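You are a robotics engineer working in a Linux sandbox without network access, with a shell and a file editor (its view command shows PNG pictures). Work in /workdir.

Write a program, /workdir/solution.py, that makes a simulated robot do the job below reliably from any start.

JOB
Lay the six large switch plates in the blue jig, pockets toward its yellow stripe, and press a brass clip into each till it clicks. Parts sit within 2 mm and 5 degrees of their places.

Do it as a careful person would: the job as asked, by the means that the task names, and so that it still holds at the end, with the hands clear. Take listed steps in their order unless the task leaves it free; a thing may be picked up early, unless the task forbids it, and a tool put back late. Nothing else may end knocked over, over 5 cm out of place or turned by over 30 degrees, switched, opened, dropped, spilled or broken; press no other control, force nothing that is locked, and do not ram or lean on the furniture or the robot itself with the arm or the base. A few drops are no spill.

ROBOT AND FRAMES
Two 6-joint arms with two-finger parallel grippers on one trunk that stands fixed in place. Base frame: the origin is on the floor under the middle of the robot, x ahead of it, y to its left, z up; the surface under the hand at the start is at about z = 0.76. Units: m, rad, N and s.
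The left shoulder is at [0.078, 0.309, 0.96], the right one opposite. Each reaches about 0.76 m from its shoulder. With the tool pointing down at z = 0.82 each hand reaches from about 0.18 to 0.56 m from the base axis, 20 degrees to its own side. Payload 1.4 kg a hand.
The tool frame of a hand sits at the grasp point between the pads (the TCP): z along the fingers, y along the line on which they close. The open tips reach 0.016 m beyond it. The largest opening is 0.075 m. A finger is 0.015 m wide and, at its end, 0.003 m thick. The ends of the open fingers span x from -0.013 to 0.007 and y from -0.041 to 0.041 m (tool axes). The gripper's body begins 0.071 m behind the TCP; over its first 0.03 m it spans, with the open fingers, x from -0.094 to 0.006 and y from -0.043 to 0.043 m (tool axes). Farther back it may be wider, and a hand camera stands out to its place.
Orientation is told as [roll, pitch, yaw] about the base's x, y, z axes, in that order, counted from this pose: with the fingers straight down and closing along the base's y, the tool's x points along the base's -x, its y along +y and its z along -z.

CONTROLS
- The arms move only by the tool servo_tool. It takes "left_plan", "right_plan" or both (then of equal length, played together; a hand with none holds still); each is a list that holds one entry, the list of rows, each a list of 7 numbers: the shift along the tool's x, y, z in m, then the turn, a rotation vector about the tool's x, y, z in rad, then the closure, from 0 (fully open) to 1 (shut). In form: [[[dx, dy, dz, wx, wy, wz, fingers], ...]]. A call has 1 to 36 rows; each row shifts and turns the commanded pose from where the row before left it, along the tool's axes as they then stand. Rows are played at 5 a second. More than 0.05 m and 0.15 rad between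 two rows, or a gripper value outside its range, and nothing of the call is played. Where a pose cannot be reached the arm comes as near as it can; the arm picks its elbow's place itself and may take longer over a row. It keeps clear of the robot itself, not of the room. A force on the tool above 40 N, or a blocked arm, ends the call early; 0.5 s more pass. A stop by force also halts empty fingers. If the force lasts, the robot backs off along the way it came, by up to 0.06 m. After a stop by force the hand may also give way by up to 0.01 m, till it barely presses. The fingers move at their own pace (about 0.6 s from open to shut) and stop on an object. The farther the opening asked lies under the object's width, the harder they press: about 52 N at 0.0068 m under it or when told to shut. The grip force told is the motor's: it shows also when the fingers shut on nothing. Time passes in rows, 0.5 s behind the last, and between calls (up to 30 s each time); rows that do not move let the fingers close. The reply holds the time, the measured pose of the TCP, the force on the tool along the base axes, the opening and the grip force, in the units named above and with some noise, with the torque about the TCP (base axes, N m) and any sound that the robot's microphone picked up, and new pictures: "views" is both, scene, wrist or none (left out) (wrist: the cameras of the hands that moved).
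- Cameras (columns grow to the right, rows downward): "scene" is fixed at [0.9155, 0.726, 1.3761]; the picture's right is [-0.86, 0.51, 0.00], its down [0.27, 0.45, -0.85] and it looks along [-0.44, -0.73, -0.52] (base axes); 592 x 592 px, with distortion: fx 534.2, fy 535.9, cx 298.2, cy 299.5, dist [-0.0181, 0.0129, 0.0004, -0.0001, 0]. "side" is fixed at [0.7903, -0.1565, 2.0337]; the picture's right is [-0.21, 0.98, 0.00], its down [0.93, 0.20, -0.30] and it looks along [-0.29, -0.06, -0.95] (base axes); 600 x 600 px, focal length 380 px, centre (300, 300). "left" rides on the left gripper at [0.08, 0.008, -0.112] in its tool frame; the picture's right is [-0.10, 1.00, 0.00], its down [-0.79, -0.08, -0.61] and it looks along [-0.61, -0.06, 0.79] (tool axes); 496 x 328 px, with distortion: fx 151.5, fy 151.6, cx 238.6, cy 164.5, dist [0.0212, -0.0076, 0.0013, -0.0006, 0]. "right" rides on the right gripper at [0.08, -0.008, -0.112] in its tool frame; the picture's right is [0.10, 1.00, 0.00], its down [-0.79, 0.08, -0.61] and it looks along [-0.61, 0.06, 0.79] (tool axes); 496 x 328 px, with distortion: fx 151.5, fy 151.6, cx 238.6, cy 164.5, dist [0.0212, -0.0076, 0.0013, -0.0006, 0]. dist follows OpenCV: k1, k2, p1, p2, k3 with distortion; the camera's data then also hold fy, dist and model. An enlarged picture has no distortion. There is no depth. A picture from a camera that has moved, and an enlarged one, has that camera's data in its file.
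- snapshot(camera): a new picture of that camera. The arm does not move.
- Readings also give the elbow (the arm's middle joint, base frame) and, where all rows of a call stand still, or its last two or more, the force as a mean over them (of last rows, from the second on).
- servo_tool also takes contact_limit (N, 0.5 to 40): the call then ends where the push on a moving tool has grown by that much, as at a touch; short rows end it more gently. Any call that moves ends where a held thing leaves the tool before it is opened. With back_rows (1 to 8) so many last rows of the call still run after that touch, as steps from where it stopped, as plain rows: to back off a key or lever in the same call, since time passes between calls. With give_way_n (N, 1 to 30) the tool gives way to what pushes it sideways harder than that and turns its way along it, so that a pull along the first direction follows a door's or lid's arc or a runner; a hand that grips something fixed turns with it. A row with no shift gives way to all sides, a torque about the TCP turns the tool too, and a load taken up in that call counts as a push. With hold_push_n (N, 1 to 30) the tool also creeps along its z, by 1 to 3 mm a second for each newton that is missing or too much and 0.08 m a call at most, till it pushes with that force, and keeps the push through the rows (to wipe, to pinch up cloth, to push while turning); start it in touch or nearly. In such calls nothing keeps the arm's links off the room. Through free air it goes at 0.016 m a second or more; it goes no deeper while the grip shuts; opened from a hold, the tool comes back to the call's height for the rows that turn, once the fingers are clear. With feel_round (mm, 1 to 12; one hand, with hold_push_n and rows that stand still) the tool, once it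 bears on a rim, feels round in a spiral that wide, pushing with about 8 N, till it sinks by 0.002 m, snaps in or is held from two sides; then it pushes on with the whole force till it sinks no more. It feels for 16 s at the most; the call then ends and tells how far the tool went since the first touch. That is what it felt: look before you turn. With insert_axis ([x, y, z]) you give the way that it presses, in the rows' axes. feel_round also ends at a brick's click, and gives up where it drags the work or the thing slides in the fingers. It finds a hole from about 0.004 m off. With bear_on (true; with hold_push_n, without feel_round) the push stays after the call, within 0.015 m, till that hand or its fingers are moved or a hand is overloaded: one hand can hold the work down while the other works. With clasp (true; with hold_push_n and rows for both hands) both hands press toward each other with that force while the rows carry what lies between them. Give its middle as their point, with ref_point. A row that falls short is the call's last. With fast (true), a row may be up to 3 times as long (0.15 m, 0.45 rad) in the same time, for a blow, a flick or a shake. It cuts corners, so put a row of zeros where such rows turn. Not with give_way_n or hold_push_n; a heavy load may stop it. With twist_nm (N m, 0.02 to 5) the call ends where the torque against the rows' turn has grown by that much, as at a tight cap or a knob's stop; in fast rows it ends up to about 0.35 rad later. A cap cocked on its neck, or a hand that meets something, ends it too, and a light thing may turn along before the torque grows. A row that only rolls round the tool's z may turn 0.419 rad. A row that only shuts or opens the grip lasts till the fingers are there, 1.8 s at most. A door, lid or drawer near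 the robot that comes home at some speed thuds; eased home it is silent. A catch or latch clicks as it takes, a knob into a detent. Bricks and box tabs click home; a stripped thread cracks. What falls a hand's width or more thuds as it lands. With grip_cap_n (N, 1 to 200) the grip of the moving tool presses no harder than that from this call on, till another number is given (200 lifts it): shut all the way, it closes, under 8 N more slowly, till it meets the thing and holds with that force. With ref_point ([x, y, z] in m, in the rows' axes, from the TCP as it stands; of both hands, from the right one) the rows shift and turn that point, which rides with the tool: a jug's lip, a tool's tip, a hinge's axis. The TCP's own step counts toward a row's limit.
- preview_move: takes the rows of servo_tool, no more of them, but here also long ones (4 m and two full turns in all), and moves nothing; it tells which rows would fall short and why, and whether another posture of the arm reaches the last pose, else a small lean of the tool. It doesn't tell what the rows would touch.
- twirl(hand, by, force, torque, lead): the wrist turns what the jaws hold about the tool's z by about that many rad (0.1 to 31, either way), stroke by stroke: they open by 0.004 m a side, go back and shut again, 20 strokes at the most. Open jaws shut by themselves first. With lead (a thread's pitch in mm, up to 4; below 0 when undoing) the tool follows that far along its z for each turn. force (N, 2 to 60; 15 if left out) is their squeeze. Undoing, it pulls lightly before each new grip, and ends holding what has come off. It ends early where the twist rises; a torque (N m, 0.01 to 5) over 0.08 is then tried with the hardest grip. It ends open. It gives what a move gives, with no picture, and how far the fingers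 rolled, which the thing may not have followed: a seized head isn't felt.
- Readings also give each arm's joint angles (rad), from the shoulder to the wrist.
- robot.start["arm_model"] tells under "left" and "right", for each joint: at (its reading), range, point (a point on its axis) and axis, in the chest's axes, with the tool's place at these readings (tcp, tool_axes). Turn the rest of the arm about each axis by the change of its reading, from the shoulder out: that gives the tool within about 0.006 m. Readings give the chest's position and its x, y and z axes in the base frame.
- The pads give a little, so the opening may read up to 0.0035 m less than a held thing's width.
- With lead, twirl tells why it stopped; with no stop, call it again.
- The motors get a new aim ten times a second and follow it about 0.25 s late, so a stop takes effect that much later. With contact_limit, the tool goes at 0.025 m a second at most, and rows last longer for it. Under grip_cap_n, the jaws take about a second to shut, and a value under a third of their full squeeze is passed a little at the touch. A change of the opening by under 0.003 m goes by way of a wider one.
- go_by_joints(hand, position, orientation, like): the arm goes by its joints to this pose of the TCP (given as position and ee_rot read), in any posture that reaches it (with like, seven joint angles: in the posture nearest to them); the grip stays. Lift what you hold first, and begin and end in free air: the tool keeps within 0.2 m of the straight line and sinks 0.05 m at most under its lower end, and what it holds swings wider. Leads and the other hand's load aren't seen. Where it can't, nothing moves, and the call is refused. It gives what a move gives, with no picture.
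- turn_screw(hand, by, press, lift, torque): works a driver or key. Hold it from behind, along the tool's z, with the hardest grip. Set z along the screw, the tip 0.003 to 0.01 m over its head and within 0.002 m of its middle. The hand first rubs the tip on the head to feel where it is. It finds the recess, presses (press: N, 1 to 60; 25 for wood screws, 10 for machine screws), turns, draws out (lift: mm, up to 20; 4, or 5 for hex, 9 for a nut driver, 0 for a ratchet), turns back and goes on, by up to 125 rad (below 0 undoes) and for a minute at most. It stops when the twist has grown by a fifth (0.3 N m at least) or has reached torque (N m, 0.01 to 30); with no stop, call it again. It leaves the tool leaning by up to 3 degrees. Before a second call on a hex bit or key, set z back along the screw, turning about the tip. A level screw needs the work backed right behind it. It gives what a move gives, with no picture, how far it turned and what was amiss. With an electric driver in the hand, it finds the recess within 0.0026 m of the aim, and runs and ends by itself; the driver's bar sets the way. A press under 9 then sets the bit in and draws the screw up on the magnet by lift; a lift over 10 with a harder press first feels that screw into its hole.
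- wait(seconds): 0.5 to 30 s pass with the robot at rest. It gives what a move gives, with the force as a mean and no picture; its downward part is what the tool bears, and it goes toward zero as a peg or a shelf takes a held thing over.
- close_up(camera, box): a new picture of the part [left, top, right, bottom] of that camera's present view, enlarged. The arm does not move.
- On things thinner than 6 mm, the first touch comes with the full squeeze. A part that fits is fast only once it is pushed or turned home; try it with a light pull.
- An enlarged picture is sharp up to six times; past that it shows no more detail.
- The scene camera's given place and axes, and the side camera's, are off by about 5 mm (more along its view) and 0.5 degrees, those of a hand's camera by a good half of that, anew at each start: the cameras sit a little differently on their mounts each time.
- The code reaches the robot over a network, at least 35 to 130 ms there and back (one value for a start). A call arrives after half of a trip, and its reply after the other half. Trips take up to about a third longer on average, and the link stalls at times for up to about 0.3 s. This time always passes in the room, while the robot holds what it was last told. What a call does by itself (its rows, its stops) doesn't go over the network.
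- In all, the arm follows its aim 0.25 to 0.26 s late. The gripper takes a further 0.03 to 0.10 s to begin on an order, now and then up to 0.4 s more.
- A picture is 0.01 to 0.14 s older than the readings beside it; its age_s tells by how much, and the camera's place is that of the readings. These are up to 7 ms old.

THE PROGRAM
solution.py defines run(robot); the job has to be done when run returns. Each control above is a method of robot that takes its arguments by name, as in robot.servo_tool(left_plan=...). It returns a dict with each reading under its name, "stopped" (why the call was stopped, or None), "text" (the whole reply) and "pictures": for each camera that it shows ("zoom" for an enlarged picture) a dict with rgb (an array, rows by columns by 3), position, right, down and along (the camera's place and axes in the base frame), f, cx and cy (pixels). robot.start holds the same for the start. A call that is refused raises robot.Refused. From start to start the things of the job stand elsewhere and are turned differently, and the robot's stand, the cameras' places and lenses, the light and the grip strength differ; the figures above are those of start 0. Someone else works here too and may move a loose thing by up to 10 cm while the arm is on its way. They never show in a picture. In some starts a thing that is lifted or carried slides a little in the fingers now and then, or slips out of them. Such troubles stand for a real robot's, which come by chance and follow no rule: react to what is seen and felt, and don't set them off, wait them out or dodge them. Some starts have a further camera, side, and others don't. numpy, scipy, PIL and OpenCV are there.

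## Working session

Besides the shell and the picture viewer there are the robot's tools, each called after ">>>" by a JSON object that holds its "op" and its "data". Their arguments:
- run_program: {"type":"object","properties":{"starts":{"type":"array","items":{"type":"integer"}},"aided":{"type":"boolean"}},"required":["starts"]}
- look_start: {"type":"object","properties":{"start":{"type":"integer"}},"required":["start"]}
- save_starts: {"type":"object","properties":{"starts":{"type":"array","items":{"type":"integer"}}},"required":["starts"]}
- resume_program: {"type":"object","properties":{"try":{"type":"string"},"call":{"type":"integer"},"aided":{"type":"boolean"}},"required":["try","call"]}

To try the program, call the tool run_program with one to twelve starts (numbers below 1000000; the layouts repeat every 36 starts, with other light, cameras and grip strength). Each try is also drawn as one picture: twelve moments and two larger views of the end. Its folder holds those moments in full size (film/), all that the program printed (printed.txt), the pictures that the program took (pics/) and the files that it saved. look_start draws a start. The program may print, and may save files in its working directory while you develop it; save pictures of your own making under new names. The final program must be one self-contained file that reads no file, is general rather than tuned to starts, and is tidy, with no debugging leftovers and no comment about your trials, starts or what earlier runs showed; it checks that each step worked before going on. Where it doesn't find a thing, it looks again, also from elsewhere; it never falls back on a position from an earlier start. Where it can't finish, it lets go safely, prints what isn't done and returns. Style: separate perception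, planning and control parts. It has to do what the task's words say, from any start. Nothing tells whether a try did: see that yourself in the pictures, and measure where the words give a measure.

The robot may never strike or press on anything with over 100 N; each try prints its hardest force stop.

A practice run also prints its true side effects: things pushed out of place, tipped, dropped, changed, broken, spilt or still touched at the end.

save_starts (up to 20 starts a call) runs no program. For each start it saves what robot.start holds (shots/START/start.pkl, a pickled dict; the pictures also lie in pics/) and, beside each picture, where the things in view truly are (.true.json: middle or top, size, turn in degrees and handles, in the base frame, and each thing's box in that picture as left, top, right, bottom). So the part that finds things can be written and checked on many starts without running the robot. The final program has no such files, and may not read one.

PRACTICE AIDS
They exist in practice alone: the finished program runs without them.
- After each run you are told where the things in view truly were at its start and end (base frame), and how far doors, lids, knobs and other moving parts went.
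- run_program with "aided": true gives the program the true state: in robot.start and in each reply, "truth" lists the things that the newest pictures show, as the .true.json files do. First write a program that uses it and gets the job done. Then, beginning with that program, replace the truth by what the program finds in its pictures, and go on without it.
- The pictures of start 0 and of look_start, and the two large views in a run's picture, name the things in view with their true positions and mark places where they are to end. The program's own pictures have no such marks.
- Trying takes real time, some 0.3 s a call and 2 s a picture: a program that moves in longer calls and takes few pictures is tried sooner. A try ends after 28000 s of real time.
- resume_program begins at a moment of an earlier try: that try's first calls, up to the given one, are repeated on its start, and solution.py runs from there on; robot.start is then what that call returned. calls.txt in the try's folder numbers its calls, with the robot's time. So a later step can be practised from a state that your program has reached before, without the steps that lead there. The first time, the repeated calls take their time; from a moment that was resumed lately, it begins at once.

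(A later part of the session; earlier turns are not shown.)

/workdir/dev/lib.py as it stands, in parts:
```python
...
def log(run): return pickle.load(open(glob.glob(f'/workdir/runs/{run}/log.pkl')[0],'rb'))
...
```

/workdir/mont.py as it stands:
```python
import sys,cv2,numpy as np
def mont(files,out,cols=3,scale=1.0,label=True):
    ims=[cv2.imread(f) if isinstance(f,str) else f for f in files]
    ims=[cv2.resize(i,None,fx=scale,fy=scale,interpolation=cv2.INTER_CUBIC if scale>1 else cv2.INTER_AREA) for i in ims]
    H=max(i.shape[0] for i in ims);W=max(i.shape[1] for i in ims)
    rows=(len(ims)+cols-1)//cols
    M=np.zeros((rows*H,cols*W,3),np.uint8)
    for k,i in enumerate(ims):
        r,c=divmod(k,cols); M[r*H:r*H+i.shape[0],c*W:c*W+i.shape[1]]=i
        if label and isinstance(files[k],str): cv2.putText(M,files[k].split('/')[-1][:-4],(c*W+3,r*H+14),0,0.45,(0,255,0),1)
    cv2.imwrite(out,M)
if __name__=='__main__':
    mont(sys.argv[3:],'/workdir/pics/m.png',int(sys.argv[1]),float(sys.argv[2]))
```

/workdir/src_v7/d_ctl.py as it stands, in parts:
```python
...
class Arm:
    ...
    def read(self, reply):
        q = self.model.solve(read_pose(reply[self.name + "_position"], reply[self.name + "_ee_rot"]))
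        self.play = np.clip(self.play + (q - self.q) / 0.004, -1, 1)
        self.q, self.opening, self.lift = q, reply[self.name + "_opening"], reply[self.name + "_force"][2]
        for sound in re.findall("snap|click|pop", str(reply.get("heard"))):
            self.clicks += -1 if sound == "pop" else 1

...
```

```bash
cd /workdir; python3 dev/trace.py 025_start26 0 420 | cut -c1-330 | head -40; python3 - <<'EOF'
exec(open('/workdir/dev/lib.py').read())
L=log('025_start26')
mv=[e for e in L if e['tag']=='move' and abs(e['pose'][0,3]-0.59)<0.03 and e['pose'][1,3]<-0.43]
for m in mv[:5]:
    print('move',m['call'],m['grasp'],m['cost'])
    for e in L:
        if e['tag']=='approach' and m['call']<e['call']<m['call']+22: print('  ',e['call'],e['attempt'],e['miss']*1e3,e['trim']*1e3,e['q'])
for s in (38,34,20,23,26,28,29,31):
    print(s,[e['misses'] for e in log(f'025_start{s}') if e['tag']=='cal'])
EOF
```

```text
a 27 touch tip [-1.1 66.1 0.8] model [-1.2 65.7 -0.2] F 6.6 1.00
a 56 touch tip [1.8 -62.9 0.6] model [2.1 -62.6 -1.0] F 6.6 1.00
57 cal [[2.5, 1.3, 1.6, 6.6, 1.7, 3.5, 1.5, 2.2, 1.0, 1.7, 0.6, 1.4, 1.3], [2.5, 0.8, 1.6, 2.5, 1.3, 2.6, 0.8, 1.6, 1.5, 2.6, 0.5, 0.7, 0.7]]

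125 t260 plate r q0 t0 a0 g8.0 [0.431 -0.274 0.760]>0 hov 0.99[-0.3 0.5 0.4] a fl-1.6 a a grip[-0.7 -0.3 -0.1] o-1.2 h0.97[-1.5 0.1 0.0][-1 2 3] j0.97[-0.8 -0.9 -2.0] a a h0.91 IN[-0.5 -0.3 1.4] CHK0 insp0.91[-0.5 -0.1 0.3][16 -1 5] ol0.6/8 
147 t307 plate r q0 t0 a0 g8.0 [0.503 -0.196 0.759]>2 hov 0.88[-0.2 0.9 -0.3] a fl-0.6 a a a a grip[-0.7 -0.3 -0.6] o-1.1 h1.00 j1.00[-0.7 -0.2 -1.7] a h1.00 IN[-0.4 -0.1 1.2] CHK2 insp0.91[-0.5 0.1 0.5][17 0 -1] ol0.6/8 
170 t358 plate r q0 t12 a0 g8.0 [0.560 -0.329 0.759]>1 hov 0.95[0.2 1.1 -1.8] a fl-0.5 a a grip[-3.2 -0.1 0.2] o-1.0 h0.83[-1.1 0.1 0.1][0 -24 -1] a a h0.88 IN[0.1 -1.5 2.9] ol2.3/6 h0.94 a a h0.74 IN[0.7 -0.1 0.3] CHK1 insp0.91[-0.3 0.2 0.2][6 -0 -5] ol0.8/8 
200 t425 plate r q1 t9 a0 g8.0 [0.483 -0.058 0.760]>3 hov 0.98[0.3 -2.0 -0.4] a fl-1.6 a a grip[-3.7 -3.2 -0.5] o-1.0 h1.00 a a h0.82 IN[-0.1 0.5 0.3] CHK3 insp0.89[0.3 0.1 0.5][17 -0 -4] ol0.5/8 
222 t474 plate r q0 t12 a0 g8.0 [0.533 -0.113 0.758]>4 hov 0.96[-0.9 -1.3 -0.5] a fl-0.8 a a a a a a a 
  235 SETBACK the fingers do not get down beside the plate 
239 t519 plate r q0 t12 a0 g8.0 [0.529 -0.113 0.759]>4 hov 0.93[-2.0 -1.9 -1.1] a fl-1.5 a grip[-0.7 0.2 0.5] o-0.8 h0.82 j0.93[-0.4 -0.3 -2.0] a a h0.82 j0.95[-0.1 0.5 -1.6] IN[0.6 -0.4 0.7] CHK4 insp0.91[0.0 -0.3 0.2][12 -2 -2] ol0.6/8 
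260 t570 plate r q1 t21 a0 g8.0 [0.593 -0.459 0.760]>5 hov 0.93[-3.1 1.4 -3.2] a a <266 right hand out of reach, approached as far as the arm can: row 14 (row 14: the arm can't take that pose from t> 
  266 SETBACK the right arm stopped: out of reach 
269 t592 plate r q3 t0 a0 g8.0 [0.576 -0.479 0.773]>[0.52 -0.42] hov 0.38[-0.1 5.0 4.7] 
  272 SETBACK the plate is not under the hand 
274 t616 plate r q1 t21 a0 g8.0 [0.578 -0.468 0.759]>5 hov 0.98[-0.3 -0.2 -2.0] a a a a a a a 
  284 SETBACK the fingers do not get down beside the plate 
287 t657 plate r q2 t21 a0 g8.0 [0.577 -0.468 0.760]>[0.50 -0.24] hov 0.95[-1.4 0.8 -3.2] a a a a a a a fl0.6 a a a a a a a 
  306 SETBACK the fingers do not get down beside the plate 
310 t732 plate r q1 t21 a0 g8.0 [0.578 -0.467 0.759]>5 hov 0.99[-0.5 0.2 -2.1] a a a a a a a 
  320 SETBACK the fingers do not get down beside the plate 
324 t776 plate r q2 t21 a0 g8.0 [0.579 -0.468 0.759]>[0.50 -0.22] hov 0.95[-0.8 0.2 -2.6] a a a a a a a 
  334 SETBACK the fingers do not get down beside the plate 
338 t819 plate r q1 t21 a0 g8.0 [0.578 -0.468 0.760]>5 hov 0.96[-1.6 -0.0 -2.4] a a a a a a a 
  348 SETBACK the fingers do not get down beside the plate 
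352 t864 plate r q2 t21 a0 g8.0 [0.583 -0.466 0.759]>[0.50 -0.22] hov 0.97[3.9 0.9 0.1] a a a a a a a 
  362 SETBACK the fingers do not get down beside the plate 
move 260 (1, np.float64(0.3665191429188092), np.float64(0.0), np.float64(0.008)) 6.5446443685415225
   264 0 [ 2.407 -0.142  3.817] [-1.812 -0.323  2.599] [-0.265  1.302 -1.043 -0.49  -0.293 -1.095]
   265 1 [9.785 0.73  3.575] [-0.47  -0.886  5.271] [-0.265  1.306 -1.053 -0.452 -0.3   -1.091]
   278 0 [-8.088 -0.376 -9.415] [-7.     1.655 -7.   ] [-0.29   1.055 -0.593 -0.836 -0.256 -0.887]
   279 1 [-4.921 -1.509 -8.561] [-7.     2.822 -7.   ] [-0.288  1.054 -0.59  -0.823 -0.256 -0.891]
   280 2 [-8.106 -1.326 -7.889] [-7.     2.313 -7.   ] [-0.289  1.066 -0.609 -0.821 -0.256 -0.886]
   281 3 [-4.332 -1.385 -4.849] [-7.     2.578 -7.   ] [-0.289  1.057 -0.586 -0.83  -0.255 -0.888]
move 269 (3, np.float64(0.0), np.float64(0.0), np.float64(0.008)) 0.5
   278 0 [-8.088 -0.376 -9.415] [-7.     1.655 -7.   ] [-0.29   1.055 -0.593 -0.836 -0.256 -0.887]
   279 1 [-4.921 -1.509 -8.561] [-7.     2.822 -7.   ] [-0.288  1.054 -0.59  -0.823 -0.256 -0.891]
   280 2 [-8.106 -1.326 -7.889] [-7.     2.313 -7.   ] [-0.289  1.066 -0.609 -0.821 -0.256 -0.886]
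   281 3 [-4.332 -1.385 -4.849] [-7.     2.578 -7.   ] [-0.289  1.057 -0.586 -0.83  -0.255 -0.888]
   282 4 [-6.264 -1.085 -6.938] [-7.     2.074 -7.   ] [-0.29   1.068 -0.61  -0.814 -0.257 -0.887]
   283 5 [-4.941 -1.477 -7.469] [-7.    2.22 -7.  ] [-0.29   1.049 -0.58  -0.835 -0.253 -0.888]
   284 6 [-6.947 -0.778 -8.734] [-7.     1.742 -7.   ] [-0.29   1.059 -0.598 -0.825 -0.26  -0.89 ]
move 274 (1, np.float64(0.3665191429188092), np.float64(0.0), np.float64(0.008)) 6.247283233885073
   278 0 [-8.088 -0.376 -9.415] [-7.     1.655 -7.   ] [-0.29   1.055 -0.593 -0.836 -0.256 -0.887]
   279 1 [-4.921 -1.509 -8.561] [-7.     2.822 -7.   ] [-0.288  1.054 -0.59  -0.823 -0.256 -0.891]
   280 2 [-8.106 -1.326 -7.889] [-7.     2.313 -7.   ] [-0.289  1.066 -0.609 -0.821 -0.256 -0.886]
   281 3 [-4.332 -1.385 -4.849] [-7.     2.578 -7.   ] [-0.289  1.057 -0.586 -0.83  -0.255 -0.888]
   282 4 [-6.264 -1.085 -6.938] [-7.     2.074 -7.   ] [-0.29   1.068 -0.61  -0.814 -0.257 -0.887]
   283 5 [-4.941 -1.477 -7.469] [-7.    2.22 -7.  ] [-0.29   1.049 -0.58  -0.835 -0.253 -0.888]
   284 6 [-6.947 -0.778 -8.734] [-7.     1.742 -7.   ] [-0.29   1.059 -0.598 -0.825 -0.26  -0.89 ]
   291 0 [-6.943  1.357 -5.282] [-7.    0.13 -7.  ] [-0.354  1.047 -0.555 -0.899  0.278  0.674]
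   292 1 [-6.787 -0.831 -5.634] [-7.     2.614 -7.   ] [-0.348  1.039 -0.545 -0.907  0.274  0.675]
   293 2 [-5.527 -1.756 -4.768] [-7.     3.017 -7.   ] [-0.347  1.034 -0.532 -0.915  0.274  0.668]
   294 3 [-4.714 -1.36  -4.854] [-7.     2.326 -7.   ] [-0.351  1.038 -0.539 -0.903  0.276  0.673]
   295 4 [-8.178 -1.385 -6.211] [-7.     1.862 -7.   ] [-0.352  1.051 -0.566 -0.892  0.279  0.674]
move 287 (2, np.float64(0.3665191429188092), np.float64(0.0), np.float64(0.008)) 2.2864797152023875
   291 0 [-6.943  1.357 -5.282] [-7.    0.13 -7.  ] [-0.354  1.047 -0.555 -0.899  0.278  0.674]
   292 1 [-6.787 -0.831 -5.634] [-7.     2.614 -7.   ] [-0.348  1.039 -0.545 -0.907  0.274  0.675]
   293 2 [-5.527 -1.756 -4.768] [-7.     3.017 -7.   ] [-0.347  1.034 -0.532 -0.915  0.274  0.668]
   294 3 [-4.714 -1.36  -4.854] [-7.     2.326 -7.   ] [-0.351  1.038 -0.539 -0.903  0.276  0.673]
   295 4 [-8.178 -1.385 -6.211] [-7.     1.862 -7.   ] [-0.352  1.051 -0.566 -0.892  0.279  0.674]
   296 5 [-2.784 -1.639 -3.766] [-7.     1.975 -7.   ] [-0.348  1.033 -0.529 -0.907  0.274  0.67 ]
   297 6 [-4.597 -1.311 -5.278] [-7.     0.911 -7.   ] [-0.353  1.04  -0.542 -0.9    0.278  0.671]
   300 0 [-5.311 -1.495 -2.095] [-7.     0.911 -7.   ] [-0.354  1.047 -0.55  -0.897  0.277  0.674]
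   301 1 [-5.637 -1.596 -3.48 ] [-7.     0.421 -7.   ] [-0.353  1.041 -0.545 -0.902  0.278  0.675]
   302 2 [-6.671 -1.468 -4.78 ] [-7.    -0.106 -7.   ] [-0.354  1.043 -0.552 -0.897  0.278  0.674]
   303 3 [-5.064 -1.276 -3.018] [-7.    -0.335 -7.   ] [-0.355  1.048 -0.552 -0.892  0.277  0.678]
   304 4 [-7.22  -1.178 -3.902] [-7.    -0.663 -7.   ] [-0.355  1.043 -0.548 -0.906  0.277  0.678]
   305 5 [-7.102 -1.424 -4.398] [-7.    -0.525 -7.   ] [-0.353  1.045 -0.552 -0.9    0.277  0.677]
   306 6 [-5.419 -0.878 -2.2  ] [-7.    -0.636 -7.   ] [-0.356  1.048 -0.547 -0.899  0.276  0.678]
move 310 (1, np.float64(0.3665191429188092), np.float64(0.0), np.float64(0.008)) 9.278172119088072
   314 0 [-7.927 -1.273 -7.27 ] [-7.     1.796 -7.   ] [-0.289  1.068 -0.61  -0.823 -0.254 -0.891]
   315 1 [-3.583 -1.398 -4.089] [-7.     2.077 -7.   ] [-0.288  1.066 -0.597 -0.819 -0.256 -0.892]
   316 2 [-7.314 -1.305 -5.629] [-7.    1.42 -7.  ] [-0.289  1.062 -0.595 -0.837 -0.256 -0.889]
   317 3 [-4.743 -1.484 -4.513] [-7.     1.554 -7.   ] [-0.288  1.067 -0.599 -0.822 -0.256 -0.895]
   318 4 [-5.314 -1.382 -4.174] [-7.     1.034 -7.   ] [-0.291  1.07  -0.603 -0.822 -0.253 -0.891]
   319 5 [-7.07  -0.934 -5.006] [-7.     0.714 -7.   ] [-0.29   1.078 -0.621 -0.812 -0.258 -0.89 ]
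   320 6 [-7.897 -1.403 -3.921] [-7.     1.153 -7.   ] [-0.291  1.081 -0.623 -0.817 -0.252 -0.889]
   328 0 [-7.421 -0.124 -3.395] [-7.     0.639 -7.   ] [-0.349  1.059 -0.57  -0.893  0.277  0.67 ]
   329 1 [-7.002 -0.273 -2.974] [-7.     1.809 -7.   ] [-0.348  1.055 -0.564 -0.898  0.272  0.668]
   330 2 [-3.477 -0.945 -0.923] [-7.    2.77 -7.  ] [-0.347  1.046 -0.543 -0.905  0.275  0.667]
   331 3 [-5.45  -0.846 -3.651] [-7.     2.482 -7.   ] [-0.347  1.042 -0.544 -0.909  0.271  0.666]
38 [[[1.6, 0.5, 1.4, 1.5, 1.5, 2.8, 1.8, 0.5, 2.6, 0.4], [6.3, 0.9, 6.6, 1.5, 1.0, 2.1, 1.1, 1.8, 1.7, 2.0, 0.5, 1.9, 1.1]]]
34 [[[2.3, 1.0, 2.6, 5.6, 1.8, 2.4, 1.2, 1.6, 2.1, 2.4, 0.4, 1.1, 0.8], [2.1, 1.6, 1.5, 2.4, 1.5, 1.8, 1.4, 1.9, 1.6, 6.0, 0.5, 1.2, 0.8]]]
20 [[[2.0, 1.5, 1.7, 7.0, 1.4, 1.9, 1.7, 1.1, 1.1, 2.4, 0.8, 0.6, 1.2], [3.2, 1.1, 1.3, 5.8, 1.4, 2.9, 1.2, 2.1, 1.0, 2.1, 0.1, 2.1, 0.6]]]
23 [[[2.5, 1.0, 2.1, 2.4, 0.7, 2.2, 1.7, 1.1, 2.2, 1.9, 0.5, 0.9, 0.7], [3.5, 1.0, 1.9, 4.9, 0.6, 6.9, 1.6, 1.4, 1.7, 2.2, 0.6, 0.9, 1.2]]]
26 [[[2.5, 1.3, 1.6, 6.6, 1.7, 3.5, 1.5, 2.2, 1.0, 1.7, 0.6, 1.4, 1.3], [2.5, 0.8, 1.6, 2.5, 1.3, 2.6, 0.8, 1.6, 1.5, 2.6, 0.5, 0.7, 0.7]]]
28 [[[3.3, 1.3, 1.8, 2.7, 1.2, 5.2, 1.4, 2.3, 4.1, 4.2, 0.8, 1.1, 1.2], [1.4, 0.9, 2.0, 2.2, 1.3, 1.9, 0.9, 2.1, 2.1, 1.9, 0.6, 1.5, 0.9]]]
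29 [[[3.7, 1.2, 2.0, 4.3, 1.5, 2.9, 1.2, 1.6, 1.5, 2.9, 0.6, 1.6, 1.2], [2.1, 1.0, 1.9, 1.4, 1.7, 0.8, 1.4, 1.1, 0.6, 1.3, 1.1]]]
31 [[[3.7, 1.5, 2.8, 2.5, 1.2, 3.5, 1.7, 1.3, 1.6, 2.4, 0.3, 2.5, 0.7], [6.8, 1.7, 2.0, 3.6, 1.8, 1.9, 1.6, 1.5, 1.0, 5.4, 0.8, 0.7, 2.3]]]
```

```bash
cd /workdir && cat src/d_ctl.py && cat dev/lib.py && cat dev/ed.py
```

```text
# ======================================================================
# Control of one arm
# ======================================================================

def read_pose(position, angles):
    return make_pose(position, Rotation.from_euler("xyz", angles).as_matrix() @ POINTING_DOWN)


def camera_pose(shot):
    axes = np.column_stack([shot["right"], shot["down"], shot["along"]])
    return make_pose(shot["position"], Rotation.from_matrix(axes).as_matrix())


def between(a, b, step, turn):
    """Poses on the straight way from a to b, ending with b."""
    change = step_between(a, b)
    count = int(np.ceil(max(np.linalg.norm(change[:3]) / step, np.linalg.norm(change[3:]) / turn, 1e-6)))
    return [nudged(a, change * (i + 1) / count) for i in range(count)]


class Arm:
    """One arm with its hand and camera.  Poses are actual ones unless called nominal."""

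    # How far friction makes each joint trail its aim.
    LAG = np.array([3.7, 15.5, 10.0, 10.0, 9.5, 6.8]) * 1e-3
    MOST_ROWS = 36

    def __init__(self, robot, name):
        self.robot, self.name = robot, name
        self.side = 1 if name == "left" else -1
        self.lens = robot.start["pictures"][name]
        self.aim = read_pose(robot.start[name + "_position"], robot.start[name + "_ee_rot"])
        self.model = ArmModel(self.side, inverse(self.aim) @ camera_pose(self.lens))
        self.q, self.play = self.model.solve(self.aim), np.zeros(6)
        self.opening, self.closure = robot.start[name + "_opening"], 0.0
        self.mount_doubt = 8 * MM
        self.trim = np.zeros(3)
        self.lift, self.clicks = 0.0, 0

    @property
    def pose(self):
        return self.model.actual(self.q, self.play)

    @property
    def holding(self):
        return self.closure == 1 and self.opening > 6 * MM

    def holds(self, width):
        return self.holding and -4.5 * MM < self.opening - width < 1.5 * MM

    @property
    def fingertips(self):
        corners = [(x, side * (self.opening / 2 + 1.5 * MM), TIP_Z) for x in (TIP_FRONT, TIP_BACK) for side in (-1, 1)]
        return carry(self.pose, corners)

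    def call(self, control, **arguments):
        try:
            return control(**arguments)
        except self.robot.Refused as refusal:
            raise Setback(f"the robot refused: {refusal}") from refusal

    def read(self, reply):
        q = self.model.solve(read_pose(reply[self.name + "_position"], reply[self.name + "_ee_rot"]))
        self.play = np.clip(self.play + (q - self.q) / 0.004, -1, 1)
        self.q, self.opening, self.lift = q, reply[self.name + "_opening"], reply[self.name + "_force"][2]
        for sound in re.findall("snap|click|pop", str(reply.get("heard"))):
            self.clicks += -1 if sound == "pop" else 1

    def look(self, points, margin=0.0):
        """An enlarged picture that shows these points with some margin round them."""
        camera = self.pose @ self.model.mount
        local = carry(inverse(camera), points)
        depth = np.maximum(local[:, 2:], 0.02)
        pixels = local[:, :2] / depth * self.lens["f"] + (self.lens["cx"], self.lens["cy"])
        border = margin / depth * self.lens["f"]
        frame = np.array(self.lens["rgb"].shape[1::-1], float)
        low, high = (pixels - border).min(0).clip(0, frame), (pixels + border).max(0).clip(0, frame)
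        size = frame * np.clip(((high - low) / frame).max(), 1 / 6, 0.9)
        corner = np.clip((low + high - size) / 2, 0, frame - size)
        shot = self.call(self.robot.close_up, camera=self.name, box=[*map(float, corner), *map(float, corner + size)])
        picture = Picture(shot["pictures"]["zoom"], camera)
        picture.hide_hand(self.pose, self.opening, self.mount_doubt)
        return picture

    def play_rows(self, aims, rest=0):
        """Send the motors through nominal poses, then rest for some rows."""
        steps, last = [], self.aim
        for aim in aims:
            for pose in between(last, aim, 0.048, 0.145):
                steps.append(step_between(last, pose))
                last = pose
        rows = [[*map(float, step), float(self.closure)] for step in steps + [np.zeros(6)] * rest]
        for first in range(0, len(rows), self.MOST_ROWS):
            reply = self.call(self.robot.servo_tool, **{self.name + "_plan": [rows[first:first + self.MOST_ROWS]]})
            self.read(reply)
            if reply["stopped"] or "out of reach" in reply["text"]:
                self.aim, self.trim = self.model.nominal(self.q), np.zeros(3)
                raise Setback(f"the {self.name} arm stopped: {reply['stopped'] or 'out of reach'}")
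        self.aim = last

    def follow(self, joints, rest=1):
        """Go through these motor angles, aiming ahead of each joint by its lag."""
        aims, at = [], self.q
        for q in np.clip(joints, self.model.LOWER_LIMITS, self.model.UPPER_LIMITS):
            aims.append(self.model.nominal(q + self.LAG * np.clip((q - at) / 0.003, -1, 1)))
            at = np.clip(at, q - 0.003, q + 0.003)
        self.play_rows(aims, rest)

    def swing(self, q):
        """Go by the joints, for long moves high above the table."""
        count = int(np.abs(q - self.q) @ (12, 12, 9, 7, 7, 6)) + 1
        self.follow([self.q + (q - self.q) * (i + 1) / count for i in range(count)])

    def travel(self, *poses, step=0.03, rest=1):
        """Go along straight lines through these poses."""
        way, last = [], self.pose
        for pose in poses:
            way += between(last, pose, step, 0.12)
            last = pose
        self.follow([self.model.motors(pose) for pose in way], rest)

    def rise(self, clearance):
        """Lift the hand that far above the table, drawing it in where the arm is stretched."""
        lack = clearance - lowest_point(self.model, self.pose)
        if lack > 5 * MM:
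            self.travel(plan_lift(self.model, self.pose, lack), rest=0)

    def set_opening(self, opening, rest=2):
        self.closure = float(np.clip(1 - opening / FULL_OPENING, 0, 1))
        self.play_rows([], rest)

    def press_home(self):
        """Aim ever deeper until something clicks; the soft joints turn the depth into force."""
        start, clicks = self.model.nominal(self.q), self.clicks
        for depth in np.arange(10, 35, 6) * MM:
            self.play_rows(between(self.aim, raised(start, -depth), 3 * MM, 0.05), rest=1)
            DBG('press', depth=depth, lift=self.lift, z=self.pose[2, 3], clicked=self.clicks > clicks)
            if self.clicks > clicks or self.lift > 30:
                return

    def ease(self):
        """Stop pushing sideways and bear down only lightly, so that the hand stays where it is."""
        self.play_rows(between(self.aim, raised(self.model.nominal(self.q), -8 * MM), 8 * MM, 0.05))

    def withdraw(self, gap):
        """Glide up from beside a part; that a part which was let go stays behind may stop the arm once."""
        way = plan_glide(self.model, self.pose, gap)[::-1]
        try:
            self.travel(*way, step=5 * MM, rest=0)
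        except Setback:
            self.travel(way[-1], step=5 * MM, rest=0)

    def release(self):
        self.ease()
        self.set_opening(self.opening + 12 * MM)
        self.withdraw(3 * MM)

    def set_trim(self, trim):
        """Shift all further aims by so much."""
        trim = np.clip(trim, -7 * MM, 7 * MM)
        self.aim, self.trim = make_pose(self.trim - trim) @ self.aim, trim

    def correct(self, target):
        """Learn from what the hand has missed a pose by."""
        outward = rot_z(self.q[0])
        self.set_trim(self.trim + outward @ ((0.6, 1.0, 0.7) * (outward.T @ (target - self.pose)[:3, 3])))

    def approach(self, target, tolerance, gap=GAPS[0], tries=4):
        """Glide to a pose, again and again until the hand is within `tolerance`; tells whether it is within twice that."""
        far, near = plan_glide(self.model, target, gap)
        trim = self.trim
        for attempt in range(tries):
            if attempt:
                self.correct(target)
            self.travel(*[near] * (attempt > 0), far, near, target, step=5 * MM)
            DBG('approach', name=self.name, miss=rot_z(-self.model.bearing(target[:3, 3])) @ (target - self.pose)[:3, 3], attempt=attempt, q=self.q, trim=self.trim)
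            miss = np.abs((target - self.pose)[:3, 3] / tolerance).max()
            if miss < 1:
                break
        if miss > 2:
            self.set_trim(trim)
        return miss < 2
import sys,pickle,glob; sys.path.insert(0,'/workdir')
from mont import mont
for p in ['a_head','b_see','c_plan','d_ctl','e_job']: exec(open(f'/workdir/src/{p}.py').read())
np.set_printoptions(precision=3,suppress=True,linewidth=200)
def DBG(*a,**k): pass
def log(run): return pickle.load(open(glob.glob(f'/workdir/runs/{run}/log.pkl')[0],'rb'))
def pic(d):
    p=Picture(dict(rgb=cv2.imdecode(d['png'],1),f=d['f'],cx=d['centre'][0]+.5,cy=d['centre'][1]+.5),d['pose']); p.hidden=cv2.imdecode(d['hidden'],0); return p
def draw(p,items=(),k=1,text=''):
    im=cv2.resize(p.rgb[...,::-1],None,fx=k,fy=k,interpolation=cv2.INTER_CUBIC)
    cs,_=cv2.findContours(cv2.resize(p.hidden,None,fx=k,fy=k),cv2.RETR_LIST,cv2.CHAIN_APPROX_NONE); cv2.drawContours(im,cs,-1,(0,160,0),1)
    for edges,pose in items:
        mid=(edges[:,:3]+edges[:,3:6])/2; s=carry(inverse(pose),p.pose[:3,3])-mid; sh=(s*edges[:,6:9]).sum(1)>edges[:,9]*np.linalg.norm(s,axis=1)
        for a,b in p.project(carry(pose,edges[sh,:6].reshape(-1,2,3))):
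            cv2.line(im,tuple((((a*.7+b*.3+.5)*k-.5)*16).astype(int)),tuple((((a*.3+b*.7+.5)*k-.5)*16).astype(int)),(0,0,255),1,cv2.LINE_AA,4)
    cv2.putText(im,text,(4,14),0,0.45,(0,0,0),3);cv2.putText(im,text,(4,14),0,0.45,(0,255,255),1)
    return im
TR=pickle.load(open('/workdir/dev/truth.pkl','rb'))
import re
def sub(f,a,b,n=1):
    p=f'/workdir/src/{f}.py'; s=open(p).read(); assert s.count(a)>=1,(f,a[:60]); assert n==0 or s.count(a)==n,(f,a[:60],s.count(a)); open(p,'w').write(s.replace(a,b))
def fn(f,name,new,cls=False):
    p=f'/workdir/src/{f}.py'; s=open(p).read()
    m=re.search(r'^( *)(def|class) '+name+r'\b.*\n(?:\1 .*\n|\n(?=\n*\1 ))*',s,re.M); assert m,name
    e=m.end()
    if not new: e+=len(re.match(r'\n*',s[e:]).group())
    open(p,'w').write(s[:m.start()]+(new.strip('\n')+'\n' if new else '')+s[e:])
```

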